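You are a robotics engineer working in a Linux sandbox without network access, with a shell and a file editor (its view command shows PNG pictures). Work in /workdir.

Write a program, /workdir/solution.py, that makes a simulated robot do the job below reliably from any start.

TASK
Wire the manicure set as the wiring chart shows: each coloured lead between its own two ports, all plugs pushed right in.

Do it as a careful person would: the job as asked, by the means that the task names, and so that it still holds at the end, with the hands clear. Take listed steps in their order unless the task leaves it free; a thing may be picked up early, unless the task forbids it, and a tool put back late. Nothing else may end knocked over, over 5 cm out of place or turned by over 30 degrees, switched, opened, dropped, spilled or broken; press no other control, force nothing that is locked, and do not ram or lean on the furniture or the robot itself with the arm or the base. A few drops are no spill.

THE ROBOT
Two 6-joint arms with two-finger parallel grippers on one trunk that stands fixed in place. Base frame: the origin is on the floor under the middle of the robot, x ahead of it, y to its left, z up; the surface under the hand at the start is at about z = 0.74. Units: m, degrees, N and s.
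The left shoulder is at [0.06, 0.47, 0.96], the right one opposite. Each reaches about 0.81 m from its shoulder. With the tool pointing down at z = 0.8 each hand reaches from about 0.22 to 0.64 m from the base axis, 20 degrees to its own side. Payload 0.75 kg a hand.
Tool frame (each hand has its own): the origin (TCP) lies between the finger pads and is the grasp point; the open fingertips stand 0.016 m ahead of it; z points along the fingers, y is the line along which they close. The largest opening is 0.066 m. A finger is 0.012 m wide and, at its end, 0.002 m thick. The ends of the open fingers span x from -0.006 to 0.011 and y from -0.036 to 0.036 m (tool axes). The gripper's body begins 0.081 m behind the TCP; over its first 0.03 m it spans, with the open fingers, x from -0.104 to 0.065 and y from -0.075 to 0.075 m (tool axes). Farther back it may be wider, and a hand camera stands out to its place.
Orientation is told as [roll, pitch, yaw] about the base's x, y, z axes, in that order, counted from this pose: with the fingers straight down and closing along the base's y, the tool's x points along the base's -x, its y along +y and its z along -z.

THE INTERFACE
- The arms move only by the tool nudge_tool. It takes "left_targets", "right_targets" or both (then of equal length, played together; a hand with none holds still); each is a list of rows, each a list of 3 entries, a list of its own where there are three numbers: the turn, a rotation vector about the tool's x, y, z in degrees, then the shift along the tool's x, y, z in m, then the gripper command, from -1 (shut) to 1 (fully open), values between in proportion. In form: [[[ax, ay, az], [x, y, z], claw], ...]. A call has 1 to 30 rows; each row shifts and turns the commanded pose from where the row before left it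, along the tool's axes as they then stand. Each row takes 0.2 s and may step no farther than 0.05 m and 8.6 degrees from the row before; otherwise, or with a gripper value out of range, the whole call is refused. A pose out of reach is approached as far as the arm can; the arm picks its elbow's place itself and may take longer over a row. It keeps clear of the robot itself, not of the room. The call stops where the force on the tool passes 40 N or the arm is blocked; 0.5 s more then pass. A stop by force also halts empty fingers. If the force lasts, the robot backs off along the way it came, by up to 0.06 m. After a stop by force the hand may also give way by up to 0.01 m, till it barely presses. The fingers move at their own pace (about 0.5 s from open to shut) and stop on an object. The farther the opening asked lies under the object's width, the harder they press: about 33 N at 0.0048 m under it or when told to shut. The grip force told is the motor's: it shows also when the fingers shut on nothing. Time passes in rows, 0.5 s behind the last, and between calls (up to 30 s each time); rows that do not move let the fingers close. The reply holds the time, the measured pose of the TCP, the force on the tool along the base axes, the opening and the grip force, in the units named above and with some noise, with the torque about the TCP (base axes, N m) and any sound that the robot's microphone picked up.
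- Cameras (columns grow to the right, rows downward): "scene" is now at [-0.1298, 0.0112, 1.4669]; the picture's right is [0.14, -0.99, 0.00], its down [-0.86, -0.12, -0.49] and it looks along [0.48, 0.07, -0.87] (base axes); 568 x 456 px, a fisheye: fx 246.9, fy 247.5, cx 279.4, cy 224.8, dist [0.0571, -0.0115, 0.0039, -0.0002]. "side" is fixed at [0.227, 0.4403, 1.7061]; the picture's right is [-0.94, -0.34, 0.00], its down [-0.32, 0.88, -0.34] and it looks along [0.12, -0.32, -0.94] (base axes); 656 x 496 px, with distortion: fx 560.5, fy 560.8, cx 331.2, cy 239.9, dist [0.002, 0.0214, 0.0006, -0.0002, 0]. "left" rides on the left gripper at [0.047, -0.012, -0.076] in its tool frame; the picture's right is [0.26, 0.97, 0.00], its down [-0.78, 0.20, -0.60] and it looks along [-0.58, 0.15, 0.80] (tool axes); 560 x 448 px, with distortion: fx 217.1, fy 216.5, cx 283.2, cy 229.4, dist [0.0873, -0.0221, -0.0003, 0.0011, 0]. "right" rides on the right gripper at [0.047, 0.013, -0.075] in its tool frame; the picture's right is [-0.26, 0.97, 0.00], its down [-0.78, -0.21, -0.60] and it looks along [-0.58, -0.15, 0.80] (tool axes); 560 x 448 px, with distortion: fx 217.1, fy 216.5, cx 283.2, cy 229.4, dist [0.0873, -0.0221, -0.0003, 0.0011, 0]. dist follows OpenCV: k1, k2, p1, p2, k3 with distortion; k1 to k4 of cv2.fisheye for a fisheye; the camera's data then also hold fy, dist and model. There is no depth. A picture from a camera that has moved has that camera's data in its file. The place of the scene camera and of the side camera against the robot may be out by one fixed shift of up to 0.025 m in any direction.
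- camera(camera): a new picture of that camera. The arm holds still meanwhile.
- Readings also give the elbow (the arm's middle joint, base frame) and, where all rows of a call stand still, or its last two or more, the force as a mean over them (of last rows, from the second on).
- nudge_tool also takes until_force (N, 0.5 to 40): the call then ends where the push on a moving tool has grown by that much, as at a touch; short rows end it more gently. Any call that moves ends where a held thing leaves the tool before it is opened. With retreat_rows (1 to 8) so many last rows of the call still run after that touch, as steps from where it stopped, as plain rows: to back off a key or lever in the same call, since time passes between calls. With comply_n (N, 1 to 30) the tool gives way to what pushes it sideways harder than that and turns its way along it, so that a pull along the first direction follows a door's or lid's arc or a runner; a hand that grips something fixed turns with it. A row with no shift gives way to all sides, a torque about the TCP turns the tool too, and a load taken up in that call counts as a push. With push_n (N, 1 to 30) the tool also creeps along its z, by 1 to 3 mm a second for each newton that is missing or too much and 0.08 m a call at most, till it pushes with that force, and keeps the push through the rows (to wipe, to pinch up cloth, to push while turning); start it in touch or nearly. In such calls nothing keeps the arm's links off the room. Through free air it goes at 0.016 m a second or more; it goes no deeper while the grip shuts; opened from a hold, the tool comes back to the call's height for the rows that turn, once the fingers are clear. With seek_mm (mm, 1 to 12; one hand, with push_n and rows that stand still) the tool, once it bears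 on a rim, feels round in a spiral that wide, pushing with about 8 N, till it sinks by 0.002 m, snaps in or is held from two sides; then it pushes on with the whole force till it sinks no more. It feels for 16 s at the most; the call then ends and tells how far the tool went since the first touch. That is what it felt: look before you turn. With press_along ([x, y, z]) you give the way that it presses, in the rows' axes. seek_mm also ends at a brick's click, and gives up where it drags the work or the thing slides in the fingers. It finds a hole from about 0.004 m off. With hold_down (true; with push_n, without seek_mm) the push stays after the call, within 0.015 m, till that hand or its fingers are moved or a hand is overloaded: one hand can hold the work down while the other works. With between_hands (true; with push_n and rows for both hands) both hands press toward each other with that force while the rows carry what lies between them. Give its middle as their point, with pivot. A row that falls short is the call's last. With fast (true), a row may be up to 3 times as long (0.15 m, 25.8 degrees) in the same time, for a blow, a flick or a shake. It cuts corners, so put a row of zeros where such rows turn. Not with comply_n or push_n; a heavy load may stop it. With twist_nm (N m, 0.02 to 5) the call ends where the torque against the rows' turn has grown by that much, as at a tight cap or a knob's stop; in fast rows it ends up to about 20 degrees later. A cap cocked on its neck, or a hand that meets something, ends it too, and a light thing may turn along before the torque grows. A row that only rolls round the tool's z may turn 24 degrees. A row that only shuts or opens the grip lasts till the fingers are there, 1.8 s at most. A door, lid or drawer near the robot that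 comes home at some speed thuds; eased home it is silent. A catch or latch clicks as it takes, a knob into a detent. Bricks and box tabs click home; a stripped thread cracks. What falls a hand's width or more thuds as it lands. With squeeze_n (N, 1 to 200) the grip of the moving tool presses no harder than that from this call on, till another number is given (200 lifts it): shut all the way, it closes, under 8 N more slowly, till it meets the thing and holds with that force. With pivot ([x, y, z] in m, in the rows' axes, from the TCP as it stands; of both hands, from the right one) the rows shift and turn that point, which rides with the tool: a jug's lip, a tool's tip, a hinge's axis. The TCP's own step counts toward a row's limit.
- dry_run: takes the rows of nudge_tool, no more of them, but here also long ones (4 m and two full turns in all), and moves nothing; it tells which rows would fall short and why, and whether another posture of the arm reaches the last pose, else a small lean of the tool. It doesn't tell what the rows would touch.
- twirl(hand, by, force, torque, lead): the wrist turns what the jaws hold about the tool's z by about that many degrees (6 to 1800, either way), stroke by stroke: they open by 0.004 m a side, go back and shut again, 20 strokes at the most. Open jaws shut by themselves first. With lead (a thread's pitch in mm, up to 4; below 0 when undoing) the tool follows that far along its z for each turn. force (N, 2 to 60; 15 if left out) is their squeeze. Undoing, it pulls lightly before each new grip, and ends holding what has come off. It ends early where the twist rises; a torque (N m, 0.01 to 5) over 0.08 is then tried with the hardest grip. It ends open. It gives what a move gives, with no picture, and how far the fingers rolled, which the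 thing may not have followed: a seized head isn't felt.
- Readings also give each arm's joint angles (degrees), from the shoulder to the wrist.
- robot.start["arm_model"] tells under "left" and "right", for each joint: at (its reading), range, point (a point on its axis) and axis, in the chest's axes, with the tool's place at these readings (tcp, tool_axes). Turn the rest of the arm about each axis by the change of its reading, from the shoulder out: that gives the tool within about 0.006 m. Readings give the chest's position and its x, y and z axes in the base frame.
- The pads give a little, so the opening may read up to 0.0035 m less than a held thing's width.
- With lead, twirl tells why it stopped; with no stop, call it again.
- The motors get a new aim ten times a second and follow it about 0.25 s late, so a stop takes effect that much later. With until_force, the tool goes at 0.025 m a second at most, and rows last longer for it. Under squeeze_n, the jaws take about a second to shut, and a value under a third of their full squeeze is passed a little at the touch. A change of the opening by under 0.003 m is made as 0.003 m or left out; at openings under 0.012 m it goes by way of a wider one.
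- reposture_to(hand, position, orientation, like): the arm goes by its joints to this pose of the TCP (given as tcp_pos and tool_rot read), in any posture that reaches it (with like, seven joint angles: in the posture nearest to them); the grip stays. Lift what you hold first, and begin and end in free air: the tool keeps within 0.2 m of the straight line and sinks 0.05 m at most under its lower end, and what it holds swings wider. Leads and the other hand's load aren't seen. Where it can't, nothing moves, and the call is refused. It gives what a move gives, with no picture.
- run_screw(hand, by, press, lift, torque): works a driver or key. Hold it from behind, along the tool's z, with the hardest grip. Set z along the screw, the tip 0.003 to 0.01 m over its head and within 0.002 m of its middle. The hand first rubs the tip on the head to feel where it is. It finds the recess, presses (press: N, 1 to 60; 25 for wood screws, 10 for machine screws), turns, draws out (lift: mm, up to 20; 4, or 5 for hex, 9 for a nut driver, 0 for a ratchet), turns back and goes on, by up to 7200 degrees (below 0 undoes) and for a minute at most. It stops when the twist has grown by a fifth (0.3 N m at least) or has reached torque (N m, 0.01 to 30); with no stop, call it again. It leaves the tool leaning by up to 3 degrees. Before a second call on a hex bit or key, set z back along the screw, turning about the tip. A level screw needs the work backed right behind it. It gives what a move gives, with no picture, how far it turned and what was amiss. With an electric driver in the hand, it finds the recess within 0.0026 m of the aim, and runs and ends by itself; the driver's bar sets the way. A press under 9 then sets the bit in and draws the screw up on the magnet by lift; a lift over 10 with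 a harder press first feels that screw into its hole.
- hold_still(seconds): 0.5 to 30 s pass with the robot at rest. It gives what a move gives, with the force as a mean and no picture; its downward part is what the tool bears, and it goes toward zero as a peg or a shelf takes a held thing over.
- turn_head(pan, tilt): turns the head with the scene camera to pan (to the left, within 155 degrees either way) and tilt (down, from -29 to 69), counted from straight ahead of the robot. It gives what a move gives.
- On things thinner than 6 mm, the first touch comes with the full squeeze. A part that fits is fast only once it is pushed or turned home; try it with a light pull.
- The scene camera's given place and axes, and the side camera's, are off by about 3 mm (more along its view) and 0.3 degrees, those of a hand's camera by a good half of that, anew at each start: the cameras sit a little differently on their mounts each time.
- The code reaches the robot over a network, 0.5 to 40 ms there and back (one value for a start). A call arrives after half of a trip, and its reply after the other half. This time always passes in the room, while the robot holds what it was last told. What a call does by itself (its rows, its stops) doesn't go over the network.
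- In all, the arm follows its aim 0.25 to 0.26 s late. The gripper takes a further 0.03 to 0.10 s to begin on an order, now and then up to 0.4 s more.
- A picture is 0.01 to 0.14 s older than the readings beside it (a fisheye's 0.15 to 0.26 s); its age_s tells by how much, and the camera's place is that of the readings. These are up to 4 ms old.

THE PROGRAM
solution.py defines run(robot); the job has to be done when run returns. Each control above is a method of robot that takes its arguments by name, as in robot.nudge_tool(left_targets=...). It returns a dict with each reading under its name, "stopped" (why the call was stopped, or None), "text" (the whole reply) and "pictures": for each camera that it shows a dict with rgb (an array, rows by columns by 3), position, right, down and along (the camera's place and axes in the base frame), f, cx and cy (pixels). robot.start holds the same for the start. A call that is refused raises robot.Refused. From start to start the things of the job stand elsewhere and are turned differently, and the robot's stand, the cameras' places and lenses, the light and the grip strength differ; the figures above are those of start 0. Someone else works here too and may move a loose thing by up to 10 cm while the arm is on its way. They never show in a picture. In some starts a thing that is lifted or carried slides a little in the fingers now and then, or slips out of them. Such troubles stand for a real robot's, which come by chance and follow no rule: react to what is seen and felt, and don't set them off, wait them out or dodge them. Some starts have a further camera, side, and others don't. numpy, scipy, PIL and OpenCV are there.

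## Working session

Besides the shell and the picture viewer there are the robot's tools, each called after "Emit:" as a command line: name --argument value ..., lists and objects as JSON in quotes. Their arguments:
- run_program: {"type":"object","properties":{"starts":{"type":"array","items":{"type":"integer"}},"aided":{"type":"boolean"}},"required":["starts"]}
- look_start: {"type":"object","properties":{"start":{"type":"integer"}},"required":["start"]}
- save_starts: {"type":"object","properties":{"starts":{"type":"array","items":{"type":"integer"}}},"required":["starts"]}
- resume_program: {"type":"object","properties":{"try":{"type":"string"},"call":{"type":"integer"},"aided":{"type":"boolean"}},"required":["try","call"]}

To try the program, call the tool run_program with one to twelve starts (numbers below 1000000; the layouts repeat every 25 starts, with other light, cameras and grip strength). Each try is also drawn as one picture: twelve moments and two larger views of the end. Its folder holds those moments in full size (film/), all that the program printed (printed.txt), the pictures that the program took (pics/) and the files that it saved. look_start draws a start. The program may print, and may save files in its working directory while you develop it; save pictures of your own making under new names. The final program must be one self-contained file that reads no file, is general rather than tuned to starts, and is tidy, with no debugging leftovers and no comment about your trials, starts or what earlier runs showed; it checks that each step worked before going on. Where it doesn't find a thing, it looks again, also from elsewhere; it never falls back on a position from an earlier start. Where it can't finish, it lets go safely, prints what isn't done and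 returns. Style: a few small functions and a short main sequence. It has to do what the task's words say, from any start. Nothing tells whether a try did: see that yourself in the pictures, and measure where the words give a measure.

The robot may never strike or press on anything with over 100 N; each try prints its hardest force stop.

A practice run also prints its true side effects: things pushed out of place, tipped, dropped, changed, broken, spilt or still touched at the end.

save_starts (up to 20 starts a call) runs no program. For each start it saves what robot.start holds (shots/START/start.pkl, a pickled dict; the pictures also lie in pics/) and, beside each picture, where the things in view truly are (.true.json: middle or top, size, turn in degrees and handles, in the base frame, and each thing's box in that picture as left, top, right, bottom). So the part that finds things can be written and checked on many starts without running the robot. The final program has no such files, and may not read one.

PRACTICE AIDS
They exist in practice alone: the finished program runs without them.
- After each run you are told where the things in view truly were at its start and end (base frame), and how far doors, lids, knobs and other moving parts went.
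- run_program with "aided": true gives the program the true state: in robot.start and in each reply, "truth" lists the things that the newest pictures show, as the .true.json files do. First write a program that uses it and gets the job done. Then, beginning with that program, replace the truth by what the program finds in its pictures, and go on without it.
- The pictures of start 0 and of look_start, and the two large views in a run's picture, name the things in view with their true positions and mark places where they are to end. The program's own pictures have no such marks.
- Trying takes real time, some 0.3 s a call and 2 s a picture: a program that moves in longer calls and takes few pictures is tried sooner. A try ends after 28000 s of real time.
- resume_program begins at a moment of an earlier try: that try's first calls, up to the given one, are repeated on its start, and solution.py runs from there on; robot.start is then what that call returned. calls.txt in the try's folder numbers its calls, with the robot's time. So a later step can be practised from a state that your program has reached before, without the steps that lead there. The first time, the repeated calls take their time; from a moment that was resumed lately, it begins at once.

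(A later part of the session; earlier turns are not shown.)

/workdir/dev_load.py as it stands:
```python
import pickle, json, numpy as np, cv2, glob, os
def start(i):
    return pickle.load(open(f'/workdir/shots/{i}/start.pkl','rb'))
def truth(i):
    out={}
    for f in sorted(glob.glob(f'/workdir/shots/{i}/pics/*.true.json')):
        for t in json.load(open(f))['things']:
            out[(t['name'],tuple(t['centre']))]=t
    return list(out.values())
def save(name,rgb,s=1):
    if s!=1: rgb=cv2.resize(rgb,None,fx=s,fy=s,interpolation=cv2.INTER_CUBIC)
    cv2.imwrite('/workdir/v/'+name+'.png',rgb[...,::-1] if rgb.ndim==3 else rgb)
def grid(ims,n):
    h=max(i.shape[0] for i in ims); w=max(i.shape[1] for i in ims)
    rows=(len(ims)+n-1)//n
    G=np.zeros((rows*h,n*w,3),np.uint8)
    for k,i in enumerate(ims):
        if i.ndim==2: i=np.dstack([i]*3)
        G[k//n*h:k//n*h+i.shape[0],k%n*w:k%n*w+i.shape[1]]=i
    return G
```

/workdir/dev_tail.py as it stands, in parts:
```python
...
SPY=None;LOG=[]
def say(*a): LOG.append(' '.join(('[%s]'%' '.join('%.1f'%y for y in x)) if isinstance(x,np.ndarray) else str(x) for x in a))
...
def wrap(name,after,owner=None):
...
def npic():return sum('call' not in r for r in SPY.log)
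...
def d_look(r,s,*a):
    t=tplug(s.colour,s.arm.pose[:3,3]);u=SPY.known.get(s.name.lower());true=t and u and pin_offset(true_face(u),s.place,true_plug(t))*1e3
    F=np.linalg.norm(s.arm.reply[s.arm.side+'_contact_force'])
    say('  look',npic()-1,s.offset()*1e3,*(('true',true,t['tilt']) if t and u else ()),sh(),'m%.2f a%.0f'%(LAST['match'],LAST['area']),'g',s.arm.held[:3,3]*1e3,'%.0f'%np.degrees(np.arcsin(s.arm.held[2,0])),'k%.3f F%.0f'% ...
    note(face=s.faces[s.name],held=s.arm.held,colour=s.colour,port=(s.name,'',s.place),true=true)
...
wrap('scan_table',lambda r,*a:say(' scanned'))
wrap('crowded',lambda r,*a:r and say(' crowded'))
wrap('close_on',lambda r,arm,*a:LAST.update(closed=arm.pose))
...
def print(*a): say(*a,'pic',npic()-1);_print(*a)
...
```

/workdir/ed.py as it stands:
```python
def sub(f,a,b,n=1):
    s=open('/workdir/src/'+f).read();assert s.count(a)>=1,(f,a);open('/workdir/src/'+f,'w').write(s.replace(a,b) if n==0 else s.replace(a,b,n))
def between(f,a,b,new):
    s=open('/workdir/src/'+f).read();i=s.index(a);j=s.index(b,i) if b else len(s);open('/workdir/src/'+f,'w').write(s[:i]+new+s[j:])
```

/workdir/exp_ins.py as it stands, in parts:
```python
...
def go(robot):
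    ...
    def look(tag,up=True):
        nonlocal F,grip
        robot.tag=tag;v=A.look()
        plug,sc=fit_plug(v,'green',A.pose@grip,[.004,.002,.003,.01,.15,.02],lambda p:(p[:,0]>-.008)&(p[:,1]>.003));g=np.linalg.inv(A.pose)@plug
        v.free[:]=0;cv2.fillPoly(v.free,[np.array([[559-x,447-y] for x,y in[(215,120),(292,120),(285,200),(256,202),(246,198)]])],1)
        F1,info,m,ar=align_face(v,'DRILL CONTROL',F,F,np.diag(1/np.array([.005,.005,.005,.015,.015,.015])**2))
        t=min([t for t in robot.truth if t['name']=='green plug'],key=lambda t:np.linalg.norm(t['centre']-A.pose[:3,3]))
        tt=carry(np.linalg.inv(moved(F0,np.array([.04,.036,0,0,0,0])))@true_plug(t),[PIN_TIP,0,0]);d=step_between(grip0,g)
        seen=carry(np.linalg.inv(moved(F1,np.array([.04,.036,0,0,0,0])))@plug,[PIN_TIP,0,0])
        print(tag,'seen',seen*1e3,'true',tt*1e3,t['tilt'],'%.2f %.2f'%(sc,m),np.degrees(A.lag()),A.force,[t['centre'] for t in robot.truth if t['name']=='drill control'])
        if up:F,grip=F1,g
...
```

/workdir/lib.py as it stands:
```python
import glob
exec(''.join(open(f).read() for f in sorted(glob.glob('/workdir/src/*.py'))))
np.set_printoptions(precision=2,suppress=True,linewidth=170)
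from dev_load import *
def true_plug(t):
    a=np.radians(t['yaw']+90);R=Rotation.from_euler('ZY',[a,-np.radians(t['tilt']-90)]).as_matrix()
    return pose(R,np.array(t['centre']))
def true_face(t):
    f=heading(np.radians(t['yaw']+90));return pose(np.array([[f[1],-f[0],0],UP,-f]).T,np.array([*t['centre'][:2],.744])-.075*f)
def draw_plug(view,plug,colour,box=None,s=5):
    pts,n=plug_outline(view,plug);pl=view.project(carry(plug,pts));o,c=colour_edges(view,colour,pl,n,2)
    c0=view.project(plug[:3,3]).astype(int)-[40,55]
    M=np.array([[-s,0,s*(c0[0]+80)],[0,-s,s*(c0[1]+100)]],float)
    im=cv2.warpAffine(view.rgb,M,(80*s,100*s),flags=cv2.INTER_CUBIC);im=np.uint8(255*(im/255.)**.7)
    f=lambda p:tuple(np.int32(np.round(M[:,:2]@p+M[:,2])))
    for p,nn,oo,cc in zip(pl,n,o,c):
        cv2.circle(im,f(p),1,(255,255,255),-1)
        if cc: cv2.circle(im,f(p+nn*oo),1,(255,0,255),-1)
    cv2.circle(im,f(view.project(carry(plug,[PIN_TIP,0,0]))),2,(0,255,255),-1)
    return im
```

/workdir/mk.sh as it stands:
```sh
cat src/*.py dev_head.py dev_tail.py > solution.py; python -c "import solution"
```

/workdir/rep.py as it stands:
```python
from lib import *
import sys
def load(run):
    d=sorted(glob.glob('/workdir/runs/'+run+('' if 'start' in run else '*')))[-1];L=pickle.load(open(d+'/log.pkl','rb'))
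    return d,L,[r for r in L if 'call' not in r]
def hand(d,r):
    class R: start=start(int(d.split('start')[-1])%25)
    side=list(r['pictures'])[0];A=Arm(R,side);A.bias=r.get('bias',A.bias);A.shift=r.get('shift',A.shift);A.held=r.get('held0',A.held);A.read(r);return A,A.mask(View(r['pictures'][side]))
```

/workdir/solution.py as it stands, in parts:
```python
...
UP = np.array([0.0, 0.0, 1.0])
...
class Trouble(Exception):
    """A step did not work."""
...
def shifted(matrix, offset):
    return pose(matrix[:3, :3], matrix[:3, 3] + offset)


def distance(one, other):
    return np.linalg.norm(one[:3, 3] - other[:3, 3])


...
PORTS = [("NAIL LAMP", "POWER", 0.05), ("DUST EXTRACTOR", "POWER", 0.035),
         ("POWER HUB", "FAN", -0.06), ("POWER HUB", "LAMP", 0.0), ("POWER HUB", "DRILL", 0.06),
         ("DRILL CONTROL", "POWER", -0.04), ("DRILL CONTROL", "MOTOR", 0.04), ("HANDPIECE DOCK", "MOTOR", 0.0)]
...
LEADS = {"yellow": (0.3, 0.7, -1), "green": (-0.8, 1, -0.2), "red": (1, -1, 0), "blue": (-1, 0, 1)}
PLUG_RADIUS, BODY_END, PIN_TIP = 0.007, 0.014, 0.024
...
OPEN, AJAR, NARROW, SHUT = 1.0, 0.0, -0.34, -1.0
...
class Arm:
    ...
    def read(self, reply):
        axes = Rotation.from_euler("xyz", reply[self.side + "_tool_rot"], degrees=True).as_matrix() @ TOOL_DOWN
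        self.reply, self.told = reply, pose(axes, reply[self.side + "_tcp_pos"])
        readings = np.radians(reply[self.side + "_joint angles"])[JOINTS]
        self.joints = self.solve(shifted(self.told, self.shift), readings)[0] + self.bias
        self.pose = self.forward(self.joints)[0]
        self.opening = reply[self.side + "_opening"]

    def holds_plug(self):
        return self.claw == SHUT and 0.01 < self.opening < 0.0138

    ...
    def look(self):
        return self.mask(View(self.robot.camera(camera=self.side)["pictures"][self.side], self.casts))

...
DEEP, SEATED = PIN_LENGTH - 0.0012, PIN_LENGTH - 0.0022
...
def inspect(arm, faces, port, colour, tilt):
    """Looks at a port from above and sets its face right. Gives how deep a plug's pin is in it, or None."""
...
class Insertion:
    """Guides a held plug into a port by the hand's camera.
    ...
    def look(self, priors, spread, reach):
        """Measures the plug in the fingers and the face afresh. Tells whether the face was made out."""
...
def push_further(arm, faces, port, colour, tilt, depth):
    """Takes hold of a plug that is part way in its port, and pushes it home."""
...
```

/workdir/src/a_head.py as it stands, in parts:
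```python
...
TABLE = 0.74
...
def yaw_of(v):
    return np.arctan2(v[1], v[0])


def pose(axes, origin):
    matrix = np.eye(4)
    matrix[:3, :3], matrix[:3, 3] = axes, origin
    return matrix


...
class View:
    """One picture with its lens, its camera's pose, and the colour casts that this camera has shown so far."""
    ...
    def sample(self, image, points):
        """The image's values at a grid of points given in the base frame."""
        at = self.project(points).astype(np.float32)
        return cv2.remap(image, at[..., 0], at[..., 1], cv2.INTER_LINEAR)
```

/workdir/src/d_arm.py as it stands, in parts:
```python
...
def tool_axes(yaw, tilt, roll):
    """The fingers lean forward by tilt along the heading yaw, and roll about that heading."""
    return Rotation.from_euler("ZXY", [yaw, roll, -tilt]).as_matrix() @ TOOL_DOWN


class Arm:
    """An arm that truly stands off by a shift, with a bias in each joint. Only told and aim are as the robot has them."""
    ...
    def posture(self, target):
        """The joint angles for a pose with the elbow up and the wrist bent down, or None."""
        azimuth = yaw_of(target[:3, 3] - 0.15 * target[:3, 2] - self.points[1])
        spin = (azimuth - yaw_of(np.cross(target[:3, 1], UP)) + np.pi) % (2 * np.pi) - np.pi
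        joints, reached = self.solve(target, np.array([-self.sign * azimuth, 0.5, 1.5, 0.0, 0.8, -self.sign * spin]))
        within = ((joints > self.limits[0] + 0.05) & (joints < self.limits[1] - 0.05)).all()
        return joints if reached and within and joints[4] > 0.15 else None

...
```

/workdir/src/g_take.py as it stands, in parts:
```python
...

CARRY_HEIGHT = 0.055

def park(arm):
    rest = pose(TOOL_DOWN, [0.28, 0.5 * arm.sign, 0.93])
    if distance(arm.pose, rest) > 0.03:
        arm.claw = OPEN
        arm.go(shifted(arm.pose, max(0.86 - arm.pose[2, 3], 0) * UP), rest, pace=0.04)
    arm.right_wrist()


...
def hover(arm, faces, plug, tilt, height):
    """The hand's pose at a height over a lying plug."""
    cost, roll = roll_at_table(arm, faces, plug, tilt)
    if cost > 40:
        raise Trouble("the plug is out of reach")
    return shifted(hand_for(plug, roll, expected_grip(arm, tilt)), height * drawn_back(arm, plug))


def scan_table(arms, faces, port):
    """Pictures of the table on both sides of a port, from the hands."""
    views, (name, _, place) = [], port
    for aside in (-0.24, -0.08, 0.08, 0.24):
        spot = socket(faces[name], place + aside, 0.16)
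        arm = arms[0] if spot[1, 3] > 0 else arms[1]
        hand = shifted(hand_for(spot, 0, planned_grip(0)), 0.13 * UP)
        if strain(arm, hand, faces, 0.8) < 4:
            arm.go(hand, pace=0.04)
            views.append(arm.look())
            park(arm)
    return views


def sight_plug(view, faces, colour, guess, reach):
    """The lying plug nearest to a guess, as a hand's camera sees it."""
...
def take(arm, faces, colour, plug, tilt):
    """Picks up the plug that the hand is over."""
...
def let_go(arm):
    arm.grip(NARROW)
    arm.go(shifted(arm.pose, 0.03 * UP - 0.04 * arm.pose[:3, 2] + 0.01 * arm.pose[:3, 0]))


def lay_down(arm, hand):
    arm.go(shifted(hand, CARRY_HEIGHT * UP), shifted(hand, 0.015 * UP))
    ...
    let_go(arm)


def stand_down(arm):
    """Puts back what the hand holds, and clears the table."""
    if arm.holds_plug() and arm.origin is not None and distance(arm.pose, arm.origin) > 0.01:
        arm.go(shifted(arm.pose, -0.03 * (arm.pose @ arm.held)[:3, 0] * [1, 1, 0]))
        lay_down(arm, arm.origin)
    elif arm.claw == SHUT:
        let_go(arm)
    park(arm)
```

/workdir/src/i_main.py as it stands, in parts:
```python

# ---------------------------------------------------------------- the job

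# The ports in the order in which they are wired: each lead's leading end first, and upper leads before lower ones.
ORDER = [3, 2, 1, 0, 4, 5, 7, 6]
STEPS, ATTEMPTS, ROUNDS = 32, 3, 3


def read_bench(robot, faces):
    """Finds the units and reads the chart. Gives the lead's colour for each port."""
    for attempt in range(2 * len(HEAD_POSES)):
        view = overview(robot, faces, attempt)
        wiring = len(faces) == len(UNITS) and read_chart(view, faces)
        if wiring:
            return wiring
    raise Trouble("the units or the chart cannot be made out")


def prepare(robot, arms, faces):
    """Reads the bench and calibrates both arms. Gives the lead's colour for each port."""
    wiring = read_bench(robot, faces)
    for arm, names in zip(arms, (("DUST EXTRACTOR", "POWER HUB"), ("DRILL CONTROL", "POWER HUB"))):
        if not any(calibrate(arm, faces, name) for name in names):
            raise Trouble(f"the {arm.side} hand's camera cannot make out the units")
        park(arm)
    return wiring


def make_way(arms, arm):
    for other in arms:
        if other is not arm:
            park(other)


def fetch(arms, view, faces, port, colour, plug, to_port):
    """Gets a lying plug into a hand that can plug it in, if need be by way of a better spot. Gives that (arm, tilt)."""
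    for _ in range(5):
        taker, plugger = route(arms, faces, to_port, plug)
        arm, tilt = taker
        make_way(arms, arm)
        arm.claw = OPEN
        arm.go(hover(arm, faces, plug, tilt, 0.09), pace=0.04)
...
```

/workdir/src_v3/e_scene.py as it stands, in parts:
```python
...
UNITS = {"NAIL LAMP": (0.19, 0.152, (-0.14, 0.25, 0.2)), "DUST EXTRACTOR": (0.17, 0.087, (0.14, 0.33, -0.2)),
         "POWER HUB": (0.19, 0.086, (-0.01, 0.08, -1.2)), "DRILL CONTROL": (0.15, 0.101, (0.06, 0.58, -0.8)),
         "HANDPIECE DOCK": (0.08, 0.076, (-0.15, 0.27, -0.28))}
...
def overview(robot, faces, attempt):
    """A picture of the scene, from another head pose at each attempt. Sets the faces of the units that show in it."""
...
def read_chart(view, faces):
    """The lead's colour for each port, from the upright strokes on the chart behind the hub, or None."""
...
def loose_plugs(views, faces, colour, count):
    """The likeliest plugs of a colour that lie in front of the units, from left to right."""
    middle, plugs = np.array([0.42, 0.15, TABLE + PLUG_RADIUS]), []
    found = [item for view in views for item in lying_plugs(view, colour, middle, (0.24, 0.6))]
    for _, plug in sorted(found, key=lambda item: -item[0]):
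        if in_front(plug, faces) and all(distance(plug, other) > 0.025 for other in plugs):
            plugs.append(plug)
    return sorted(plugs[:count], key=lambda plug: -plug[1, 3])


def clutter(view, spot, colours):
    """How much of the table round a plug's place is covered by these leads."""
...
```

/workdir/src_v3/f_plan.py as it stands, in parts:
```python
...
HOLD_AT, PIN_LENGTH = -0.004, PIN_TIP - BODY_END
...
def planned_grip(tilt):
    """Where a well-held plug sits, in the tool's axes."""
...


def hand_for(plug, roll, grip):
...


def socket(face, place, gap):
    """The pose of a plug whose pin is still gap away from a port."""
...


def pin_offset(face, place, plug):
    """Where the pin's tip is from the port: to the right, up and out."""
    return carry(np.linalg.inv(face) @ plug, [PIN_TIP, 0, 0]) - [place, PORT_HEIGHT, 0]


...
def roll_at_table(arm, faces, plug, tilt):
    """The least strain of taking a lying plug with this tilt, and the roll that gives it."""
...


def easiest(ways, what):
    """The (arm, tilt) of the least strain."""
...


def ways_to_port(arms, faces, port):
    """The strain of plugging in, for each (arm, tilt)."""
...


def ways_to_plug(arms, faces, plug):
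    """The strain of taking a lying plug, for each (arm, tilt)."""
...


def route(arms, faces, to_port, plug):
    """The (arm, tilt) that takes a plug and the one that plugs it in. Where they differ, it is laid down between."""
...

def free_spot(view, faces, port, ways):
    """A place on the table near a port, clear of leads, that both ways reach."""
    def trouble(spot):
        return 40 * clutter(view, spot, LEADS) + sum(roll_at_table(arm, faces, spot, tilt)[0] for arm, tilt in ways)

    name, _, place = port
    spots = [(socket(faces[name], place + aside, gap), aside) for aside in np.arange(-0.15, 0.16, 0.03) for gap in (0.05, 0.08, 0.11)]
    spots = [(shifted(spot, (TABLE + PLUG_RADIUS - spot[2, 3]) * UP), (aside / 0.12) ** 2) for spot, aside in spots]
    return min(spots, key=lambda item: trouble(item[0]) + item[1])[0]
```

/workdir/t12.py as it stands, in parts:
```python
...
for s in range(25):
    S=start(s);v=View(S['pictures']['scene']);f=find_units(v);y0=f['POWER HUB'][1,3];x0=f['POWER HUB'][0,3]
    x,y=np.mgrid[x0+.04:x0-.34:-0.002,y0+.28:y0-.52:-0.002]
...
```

View /workdir/v/g1.png

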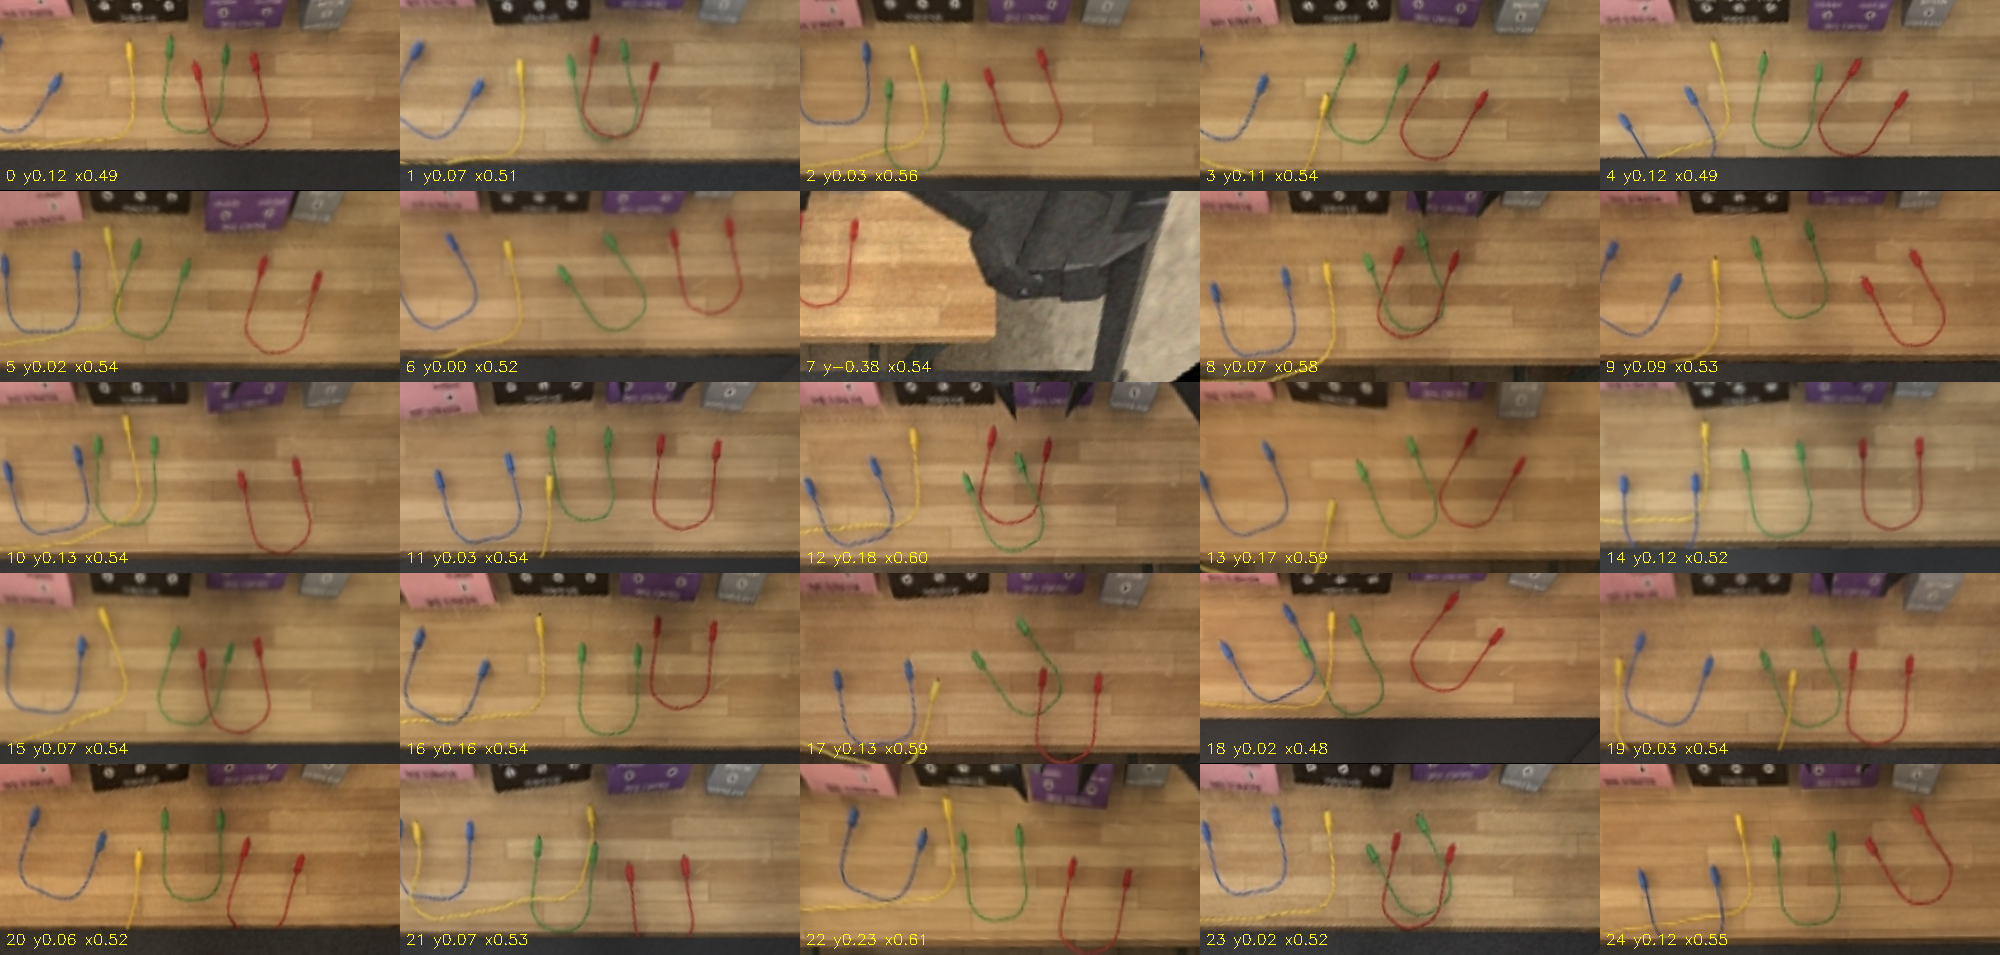

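```bash
cd /workdir && cat > t13.py <<'E'
from lib import *
ims=[]
for s in range(25):
    S=start(s)
    class R: start=S
    A=Arm(R,'right');T={t['name']:t for t in truth(s)}
    if s==0: print(np.degrees(A.limits))
    if 'drill control' not in T: print(s,'no');continue
    f=true_face(T['drill control']);faces={}
    out=[]
    for spot in (socket(f,-.04,.06),socket(f,.32,.04)):
        p=np.r_[spot[:2,3],TABLE+.40];az=yaw_of(p-A.points[1]);o=[]
        for tilt in (18,35,50,65):
            j=A.posture(pose(tool_axes(az,np.radians(tilt),0),p));o.append('--' if j is None else 'e%.0f w%.0f'%tuple(np.degrees(j[[2,4]])))
        out.append('%s %s'%(p[:2].round(2),' | '.join(o)))
    print(s,*out)
    if s in(0,6,11,18,22,23):
        v=View(S['pictures']['scene']);x,y=np.mgrid[.75:.15:-0.002,-.1:-.8:-0.002]
        im=v.sample(v.rgb,np.dstack([x,y,0*x+TABLE])).copy()
        for yy in np.arange(-.2,-.8,-.1): cv2.putText(im,'|%.1f'%yy,(int((-.1-yy)*500),290),0,.35,(255,255,0),1)
        ims.append(im)
save('g1',grid(ims,3))
E
python3 t13.py | cut -c1-150
```

```text
[[-175. -104.    2. -175. -105. -175.]
 [ 175.   70.  178.  175.  126.  175.]]
0 [ 0.37 -0.04] e29 w101 | e65 w67 | e84 w43 | e98 w18 [ 0.4 -0.4] e90 w84 | e105 w64 | e117 w44 | e129 w23
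1 [ 0.44 -0.09] e24 w103 | e63 w68 | e83 w43 | e97 w18 [ 0.46 -0.45] e80 w85 | e97 w62 | e110 w42 | e123 w19
2 [ 0.45 -0.1 ] e22 w104 | e63 w68 | e82 w43 | e97 w18 [ 0.47 -0.46] e78 w85 | e95 w62 | e109 w41 | e121 w19
3 [ 0.44 -0.03] -- | e44 w75 | e69 w46 | e86 w21 [ 0.42 -0.39] e85 w85 | e101 w63 | e114 w43 | e126 w21
4 [ 0.38 -0.05] e31 w100 | e66 w67 | e84 w42 | e99 w18 [ 0.4  -0.41] e91 w84 | e106 w64 | e118 w45 | e130 w24
5 [ 0.4  -0.15] e60 w90 | e81 w63 | e97 w41 | e110 w17 [ 0.44 -0.51] e84 w85 | e100 w63 | e113 w42 | e125 w20
6 [ 0.41 -0.15] e58 w90 | e80 w64 | e96 w41 | e109 w17 [ 0.43 -0.51] e85 w85 | e100 w63 | e114 w42 | e126 w21
7 [ 0.47 -0.01] -- | -- | e58 w50 | e77 w23 [ 0.52 -0.37] e59 w90 | e81 w63 | e97 w41 | e110 w17
8 [ 0.48 -0.09] -- | e50 w73 | e73 w45 | e89 w20 [ 0.47 -0.45] e77 w86 | e94 w62 | e108 w41 | e120 w19
9 [ 0.45 -0.1 ] e21 w105 | e63 w68 | e82 w43 | e97 w18 [ 0.47 -0.46] e78 w85 | e95 w62 | e109 w41 | e121 w19
10 [ 0.43 -0.06] -- | e57 w70 | e78 w44 | e93 w19 [ 0.49 -0.41] e71 w87 | e90 w62 | e104 w41 | e117 w18
11 [ 0.44 -0.14] e49 w93 | e74 w65 | e91 w41 | e105 w17 [ 0.46 -0.5 ] e79 w85 | e96 w62 | e109 w41 | e122 w19
12 [ 0.49 -0.  ] -- | -- | e49 w53 | e71 w25 [ 0.51 -0.36] e62 w89 | e83 w63 | e99 w41 | e112 w17
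13 no
14 [ 0.42 -0.04] -- | e56 w70 | e77 w44 | e92 w19 [ 0.43 -0.4 ] e84 w85 | e100 w63 | e113 w42 | e125 w21
15 [ 0.45 -0.1 ] e22 w105 | e63 w68 | e82 w43 | e97 w18 [ 0.47 -0.46] e78 w85 | e95 w62 | e109 w41 | e121 w19
16 [ 0.44 -0.03] -- | e43 w75 | e69 w46 | e86 w21 [ 0.43 -0.39] e84 w85 | e99 w63 | e113 w42 | e125 w20
17 [ 0.5  -0.05] -- | e24 w83 | e61 w49 | e79 w22 [ 0.52 -0.4 ] e63 w88 | e84 w63 | e99 w41 | e112 w17
18 [ 0.4  -0.14] e61 w89 | e82 w63 | e98 w41 | e111 w17 [ 0.42 -0.5 ] e88 w84 | e103 w63 | e116 w43 | e128 w22
19 [ 0.43 -0.14] e49 w93 | e75 w65 | e92 w41 | e105 w17 [ 0.44 -0.5 ] e85 w85 | e100 w63 | e113 w42 | e125 w21
20 [ 0.43 -0.11] e43 w95 | e71 w66 | e89 w42 | e103 w17 [ 0.47 -0.47] e77 w85 | e94 w62 | e108 w41 | e121 w19
21 [ 0.42 -0.11] e44 w95 | e72 w66 | e89 w42 | e103 w17 [ 0.47 -0.47] e77 w86 | e94 w62 | e108 w41 | e120 w19
22 [0.47 0.02] -- | -- | e50 w53 | e71 w25 [ 0.44 -0.34] e79 w85 | e96 w62 | e109 w41 | e122 w19
23 [ 0.43 -0.15] e53 w92 | e77 w64 | e93 w41 | e107 w17 [ 0.47 -0.51] e78 w85 | e95 w62 | e108 w41 | e121 w19
24 [ 0.44 -0.04] -- | e48 w73 | e72 w46 | e88 w20 [ 0.47 -0.4 ] e76 w86 | e94 w62 | e108 w41 | e120 w18
```

View /workdir/v/g1.png

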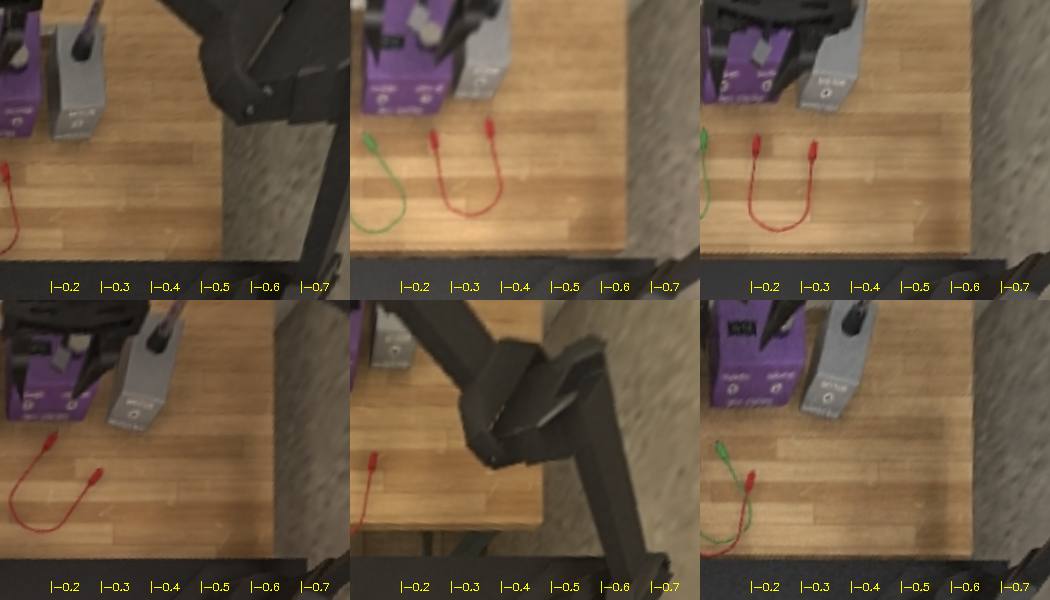

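```bash
cd /workdir && cp -r src src_v4 && python3 - <<'E'
from ed import *
sub('e_scene.py','middle, plugs = np.array([0.42, 0.15, TABLE + PLUG_RADIUS]), []','middle, plugs = np.array([0.42, 0.05, TABLE + PLUG_RADIUS]), []')
sub('e_scene.py','(0.24, 0.6))','(0.24, 0.7))')
sub('f_plan.py','''def pin_offset(''','''def spot_before(faces, port, aside, gap):
    """The pose of a plug that lies on the table before a port, so far to its right."""
    name, _, place = port
    spot = socket(faces[name], place + aside, gap)
    return shifted(spot, (TABLE + PLUG_RADIUS - spot[2, 3]) * UP)


def pin_offset(''')
between('f_plan.py','def free_spot',None,'''def free_spot(view, faces, port, ways):
    """A place on the table near a port, clear of leads, that both ways reach."""
    def trouble(place):
        spot = spot_before(faces, port, *place)
        return 40 * clutter(view, spot, LEADS) + sum(roll_at_table(arm, faces, spot, tilt)[0] for arm, tilt in ways) + (place[0] / 0.12) ** 2

    return spot_before(faces, port, *min(product(np.arange(-0.15, 0.16, 0.03), (0.05, 0.08, 0.11)), key=trouble))
''')
sub('g_take.py','CARRY_HEIGHT = 0.055','CARRY_HEIGHT, HOIST_HEIGHT = 0.055, 0.4')
sub('g_take.py','''    views, (name, _, place) = [], port
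    for aside in (-0.24, -0.08, 0.08, 0.24):
        spot = socket(faces[name], place + aside, 0.16)
''','''    views = []
    for aside in (-0.24, -0.08, 0.08, 0.24):
        spot = spot_before(faces, port, aside, 0.16)
''')
sub('g_take.py','planned_grip(0)), 0.13 * UP)','planned_grip(0)), 0.16 * UP)')
sub('g_take.py','''def stand_down(arm):''','''def hoist(arm, landing):
    """Lifts the held plug's whole lead clear of the table, and lets its free end down at the landing, pointing ahead."""
    back = -0.13 * landing[:3, 0]
    for place, height in ((arm.pose[:3, 3], HOIST_HEIGHT), (landing[:3, 3], HOIST_HEIGHT), (landing[:3, 3], 0.35), (landing[:3, 3] + back, 0.22)):
        hand = pose(tool_axes(yaw_of(place - arm.points[1]), 0.85, 0), [*place[:2], TABLE + height])
        if not (arm.go(hand, pace=0.02) and arm.holds_plug()):
            raise Trouble("the lead could not be lifted over")


def stand_down(arm):''')
open('src/i_main.py','w').write('''

# ---------------------------------------------------------------- the job

# The lead between the hub and the control has to cross the dock's. It is set aside till the others are wired,
# since a loop that lies over a loose plug is tugged out when that plug is taken.
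FIRST, LAST = [7, 6, 3, 2, 1, 0], [4, 5]
# Where that lead is laid: before which port, and how far to the right of it its free end and its held end.
ASIDE, BACK = (PORTS[7], 0.2, 0.1), (PORTS[5], 0.0, -0.1)
ATTEMPTS, ROUNDS = 3, 5


def make_way(arms, arm):
    for other in arms:
        if other is not arm:
            park(other)


def fetch(arms, view, faces, port, colour, plug, onward):
    """Gets a lying plug into a hand that suits the onward ways, if need be by way of a better spot. Gives that (arm, tilt)."""
    for _ in range(5):
        taker, bringer = route(arms, faces, onward, plug)
        arm, tilt = taker
        make_way(arms, arm)
        arm.claw = OPEN
        arm.go(hover(arm, faces, plug, tilt, 0.09), pace=0.04)
        guess, plug = plug, sight_plug(arm.look(), faces, colour, plug, 0.08)
        if distance(guess, plug) > 0.035 or guess[:3, 0] @ plug[:3, 0] < 0.9:
            continue
        take(arm, faces, colour, plug, tilt)
        if taker == bringer:
            return bringer
        plug = free_spot(view, faces, port, (taker, bringer))
        lay_down(arm, hand_for(plug, roll_at_table(arm, faces, plug, tilt)[1], arm.held))
    raise Trouble(f"the {colour} plug could not be fetched")


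def wire_port(arms, view, faces, port, colour, plug, wanted):
    """Sees to it that one port has its plug, at the wanted depth or as deep as it will go. Gives the depth."""
    to_port = ways_to_port(arms, faces, port)
    arm, tilt = easiest(to_port, "port") if plug is None else route(arms, faces, to_port, plug)[1]
    depth = inspect(arm, faces, port, colour, tilt)
    if depth is None:
        if plug is None:
            raise Trouble(f"there is no loose {colour} plug in sight")
        arm, tilt = fetch(arms, view, faces, port, colour, plug, to_port)
        Insertion(arm, faces, port, colour).run()
        let_go(arm)
        depth = inspect(arm, faces, port, colour, tilt)
    if depth is not None and depth < wanted:
        push_further(arm, faces, port, colour, tilt, depth)
        let_go(arm)
        depth = inspect(arm, faces, port, colour, tilt)
    if depth is None or depth < SEATED:
        raise Trouble(f"the {colour} plug is not right in")
    return depth


class Job:
    """What is known of the bench, and which ports are still to be wired. Its steps are run by retry."""

    def __init__(self, robot):
        self.robot, self.arms, self.faces, self.wiring = robot, [Arm(robot, "left"), Arm(robot, "right")], {}, None
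        self.todo, self.wanted = FIRST + LAST, [DEEP] * len(PORTS)

    def retry(self, step, *arguments):
        """Runs a step till it works, and clears the table after each attempt. Tells whether it did work."""
        for attempt in range(ATTEMPTS):
            try:
                step(attempt, *arguments)
                return True
            except (Trouble, self.robot.Refused) as trouble:
                print("Trouble:", trouble)
            finally:
                for arm in self.arms:
                    stand_down(arm)
        return False

    def read_bench(self, attempt):
        """Finds the units and reads the lead's colour for each port off the chart."""
        make_way(self.arms, None)
        view = overview(self.robot, self.faces, attempt)
        self.wiring = len(self.faces) == len(UNITS) and read_chart(view, self.faces)
        if not self.wiring:
            raise Trouble("the units or the chart cannot be made out")

    def calibrate(self, attempt, arm, name):
        if not calibrate(arm, self.faces, "POWER HUB" if attempt == 1 else name):
            overview(self.robot, self.faces, attempt + 1)
            raise Trouble(f"the {arm.side} hand's camera cannot make out the units")

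    def find_plugs(self, attempt, port, colour, count):
        """An overview and the loose plugs of a colour. The hands look too if one is missing, and at the last attempt."""
        view = overview(self.robot, self.faces, attempt)
        plugs = loose_plugs([view], self.faces, colour, count)
        if len(plugs) < count or attempt == ATTEMPTS - 1:
            plugs = max(loose_plugs(scan_table(self.arms, self.faces, port), self.faces, colour, count), plugs, key=len)
        return view, plugs

    def move_lead(self, attempt, colour, port, free_end, held_end):
        """Lifts a loose lead over the others and lays it down before a port."""
        view, plugs = self.find_plugs(attempt, PORTS[7], colour, 2)
        if not plugs:
            raise Trouble(f"there is no loose {colour} plug in sight")
        arms, faces, others = self.arms[1:], self.faces, set(LEADS) - {colour}
        plug = min(plugs, key=lambda plug: min(ways_to_plug(arms, faces, plug).values()) + 40 * clutter(view, plug, others))
        spot = spot_before(faces, port, held_end, 0.07)
        arm, tilt = fetch(self.arms, view, faces, PORTS[7], colour, plug, ways_to_plug(arms, faces, spot))
        hoist(arm, spot_before(faces, port, free_end, 0.04))
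        lay_down(arm, hand_for(spot, roll_at_table(arm, faces, spot, tilt)[1], arm.held))

    def wire(self, attempt, index):
        """Wires one port and strikes it off. Of a lead's two loose plugs, the left one goes to the left port."""
        colour = self.wiring[index]
        ends = sorted(other for other in self.todo if self.wiring[other] == colour)
        view, plugs = self.find_plugs(attempt, PORTS[index], colour, len(ends))
        depth = wire_port(self.arms, view, self.faces, PORTS[index], colour, dict(zip(ends, plugs * 2)).get(index), self.wanted[index])
        self.wanted[index] = min(depth - 0.0008, PIN_LENGTH - 0.0007)
        self.todo.remove(index)

    def check(self, attempt):
        """Looks at every port, since one lead may have tugged at another, and lists those whose plug is not seen right in."""
        overview(self.robot, self.faces, attempt)
        self.todo = FIRST + LAST
        for index, port in enumerate(PORTS):
            with suppress(Trouble):
                arm, tilt = easiest(ways_to_port(self.arms, self.faces, port), "port")
                make_way(self.arms, arm)
                if (inspect(arm, self.faces, port, self.wiring[index], tilt) or 0) >= self.wanted[index]:
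                    self.todo.remove(index)


def run(robot):
    job = Job(robot)
    left, right = job.arms
    if job.retry(job.read_bench) and job.retry(job.calibrate, left, "DUST EXTRACTOR") and job.retry(job.calibrate, right, "DRILL CONTROL"):
        job.retry(job.move_lead, job.wiring[LAST[0]], *ASIDE)
        for index in FIRST:
            job.retry(job.wire, index)
        job.retry(job.move_lead, job.wiring[LAST[0]], *BACK)
        for _ in range(ROUNDS):
            for index in list(job.todo):
                job.retry(job.wire, index)
            job.retry(job.check)
            if not job.todo:
                break
    print("Not wired: " + ", ".join(" ".join(PORTS[index][:2]) for index in job.todo) if job.todo else "All plugs are in.")
''')
s=open('dev_tail.py').read()
s=s.replace("LAST","LST")
s=s.replace("wrap('crowded'","""_ml=Job.move_lead
def _move(self,a,c,port,*r):
    say('PORT M',port[0][:5],'call',len(SPY.log),'pic',npic());return _ml(self,a,c,port,*r)
Job.move_lead=_move
wrap('crowded'""")
open('dev_tail.py','w').write(s)
E
sh mk.sh; cat >> solution.py <<'E'

_go=Arm.go
def hoist(arm,landing,_h=hoist):
    def go(self,*a,**k):
        r=_go(self,*a,**k);self.robot.camera(camera='scene');return r
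    Arm.go=go
    try:_h(arm,landing)
    finally:Arm.go=_go
def _run(robot):
    job=Job(robot);job.retry(job.read_bench);job.retry(job.calibrate,job.arms[1],'DRILL CONTROL')
    job.retry(job.move_lead,'red',*ASIDE);job.retry(job.move_lead,'red',*BACK);overview(robot,job.faces,0)
E
```

```text
(no output)
```

Emit:
run_program --starts '[1,4,22]' --aided true

```text
start 1: the program ran to its end; ended at 101 s after 72 calls; force stops 3, the hardest at 44 N; side effects: none; picture: runs/023_start1/film.png
truly, at the start (base frame, m): yellow lead middle [0.269, 0.27, 0.741]; yellow plug middle [0.392, 0.443, 0.747], turned -88.0 degrees; yellow plug middle [0.405, 0.104, 0.747], turned -88.0 degrees; blue lead middle [0.329, 0.296, 0.743]; blue plug middle [0.443, 0.306, 0.747], turned -123.0 degrees; blue plug middle [0.368, 0.188, 0.747], turned -123.0 degrees; green lead middle [0.328, -0.067, 0.743]; green plug middle [0.41, 0.006, 0.747], turned -80.0 degrees; green plug middle [0.44, -0.097, 0.747], turned -79.0 degrees; red lead middle [0.331, -0.071, 0.744]; red plug middle [0.452, -0.039, 0.747], turned -100.0 degrees; red plug middle [0.399, -0.154, 0.747], turned -105.0 degrees; power hub middle [0.573, 0.067, 0.783], turned -87.0 degrees; drill control middle [0.6, -0.136, 0.79], turned -91.0 degrees; handpiece dock middle [0.571, -0.285, 0.848], turned -96.0 degrees; dust extractor middle [0.605, 0.275, 0.784], turned -90.0 degrees
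truly, at the end (base frame, m): yellow lead middle [0.269, 0.27, 0.741]; yellow plug middle [0.392, 0.443, 0.747], turned -88.0 degrees; yellow plug middle [0.405, 0.104, 0.747], turned -88.0 degrees; blue lead middle [0.329, 0.296, 0.743]; blue plug middle [0.443, 0.306, 0.747], turned -123.0 degrees; blue plug middle [0.368, 0.188, 0.747], turned -123.0 degrees; green lead middle [0.327, -0.054, 0.743]; green plug middle [0.413, 0.014, 0.747], turned -82.0 degrees; green plug middle [0.437, -0.087, 0.747], turned -80.0 degrees; red lead middle [0.338, -0.054, 0.744]; red plug middle [0.434, 0.002, 0.747], turned -85.0 degrees; red plug middle [0.43, -0.063, 0.747], turned -56.0 degrees; nail lamp middle [0.598, 0.478, 0.816], turned -86.0 degrees; handpiece dock middle [0.571, -0.285, 0.848], turned -96.0 degrees; dust extractor middle [0.605, 0.275, 0.784], turned -90.0 degrees
cpu 15 tries 2

start 4: the program ran to its end; ended at 96 s after 68 calls; force stops 1, the hardest at 40 N; side effects: none; picture: runs/023_start4/film.png
truly, at the start (base frame, m): yellow lead middle [0.26, 0.302, 0.742]; yellow plug middle [0.352, 0.496, 0.747], turned -78.0 degrees; yellow plug middle [0.424, 0.164, 0.747], turned -78.0 degrees; blue lead middle [0.231, 0.232, 0.746]; blue plug middle [0.284, 0.341, 0.747], turned -58.0 degrees; blue plug middle [0.336, 0.213, 0.747], turned -58.0 degrees; green lead middle [0.29, 0.035, 0.743]; green plug middle [0.398, 0.071, 0.747], turned -100.0 degrees; green plug middle [0.378, -0.037, 0.747], turned -100.0 degrees; red lead middle [0.276, -0.097, 0.743]; red plug middle [0.389, -0.107, 0.747], turned -124.0 degrees; red plug middle [0.327, -0.198, 0.747], turned -124.0 degrees; drill control middle [0.54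, -0.092, 0.79], turned -91.0 degrees; power hub middle [0.555, 0.115, 0.783], turned -90.0 degrees; handpiece dock middle [0.545, -0.242, 0.848], turned -92.0 degrees; dust extractor middle [0.555, 0.325, 0.784], turned -90.0 degrees
truly, at the end (base frame, m): yellow lead middle [0.26, 0.302, 0.742]; yellow plug middle [0.352, 0.496, 0.747], turned -78.0 degrees; yellow plug middle [0.424, 0.164, 0.747], turned -78.0 degrees; blue lead middle [0.231, 0.232, 0.746]; blue plug middle [0.284, 0.341, 0.747], turned -58.0 degrees; blue plug middle [0.336, 0.213, 0.747], turned -58.0 degrees; green lead middle [0.29, 0.035, 0.743]; green plug middle [0.398, 0.071, 0.747], turned -100.0 degrees; green plug middle [0.378, -0.037, 0.747], turned -100.0 degrees; red lead middle [0.286, -0.026, 0.744]; nail lamp middle [0.549, 0.523, 0.816], turned -91.0 degrees; dust extractor middle [0.555, 0.325, 0.784], turned -90.0 degrees; handpiece dock middle [0.545, -0.242, 0.848], turned -92.0 degrees
cpu 14 tries 2

start 22: the program ran to its end; ended at 97 s after 58 calls; force stops 0; side effects: none; picture: runs/023_start22/film.png
truly, at the start (base frame, m): yellow lead middle [0.39, 0.36, 0.742]; yellow plug middle [0.502, 0.541, 0.747], turned -84.0 degrees; yellow plug middle [0.535, 0.203, 0.747], turned -84.0 degrees; blue lead middle [0.408, 0.348, 0.743]; blue plug middle [0.516, 0.386, 0.747], turned -108.0 degrees; blue plug middle [0.472, 0.253, 0.747], turned -108.0 degrees; green lead middle [0.375, 0.109, 0.743]; green plug middle [0.468, 0.173, 0.747], turned -84.0 degrees; green plug middle [0.479, 0.064, 0.747], turned -84.0 degrees; red lead middle [0.312, -0.071, 0.743]; red plug middle [0.42, -0.038, 0.747], turned -102.0 degrees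; red plug middle [0.397, -0.145, 0.747], turned -102.0 degrees; dust extractor middle [0.639, 0.378, 0.784], turned -94.0 degrees; drill control middle [0.619, -0.042, 0.79], turned -97.0 degrees; nail lamp middle [0.635, 0.596, 0.816], turned -88.0 degrees; power hub middle [0.655, 0.165, 0.783], turned -90.0 degrees
truly, at the end (base frame, m): yellow lead middle [0.39, 0.36, 0.742]; yellow plug middle [0.502, 0.541, 0.747], turned -84.0 degrees; blue lead middle [0.408, 0.348, 0.743]; blue plug middle [0.516, 0.386, 0.747], turned -108.0 degrees; blue plug middle [0.472, 0.253, 0.747], turned -108.0 degrees; green lead middle [0.375, 0.109, 0.743]; green plug middle [0.468, 0.173, 0.747], turned -84.0 degrees; green plug middle [0.479, 0.064, 0.747], turned -84.0 degrees; red lead middle [0.395, -0.355, 0.743]; red plug middle [0.491, -0.289, 0.747], turned -87.0 degrees; red plug middle [0.495, -0.411, 0.747], turned -85.0 degrees; nail lamp middle [0.635, 0.596, 0.816], turned -88.0 degrees; dust extractor middle [0.639, 0.378, 0.784], turned -94.0 degrees
Trouble: the port is out of reach
Trouble: the port is out of reach
Trouble: the port is out of reach
cpu 22 tries 4
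```

```bash
cd /workdir && cat > top3.py <<'E'
from rep import *
ims=[]
for run in sys.argv[1:]:
    d,L,P=load(run);S=[(k,r) for k,r in enumerate(P) if 'scene' in r['pictures']][1:12]
    for k,r in S:
        im=r['pictures']['scene']['rgb'][90:350,230:568].copy();cv2.putText(im,run[9:]+':%d'%k,(5,250),0,.6,(255,255,0),2);ims.append(im)
    while len(ims)%6: ims.append(0*im)
save('g1',grid(ims,6))
E
python3 top3.py 023_start1 023_start4 023_start22; grep -h '!' runs/023_*/dev.txt | cut -c1-150
```

```text
   ! 27 ['stopped in row 2 (right hand): the force on the tool passed its limit ']
   ! 52 ['stopped in row 2 (right hand): the force on the tool passed its limit ']
   ! 54 ['stopped in row 1 (right hand): the force on the tool passed its limit ']
   ! 50 ['stopped in row 2 (right hand): the force on the tool passed its limit ']
```

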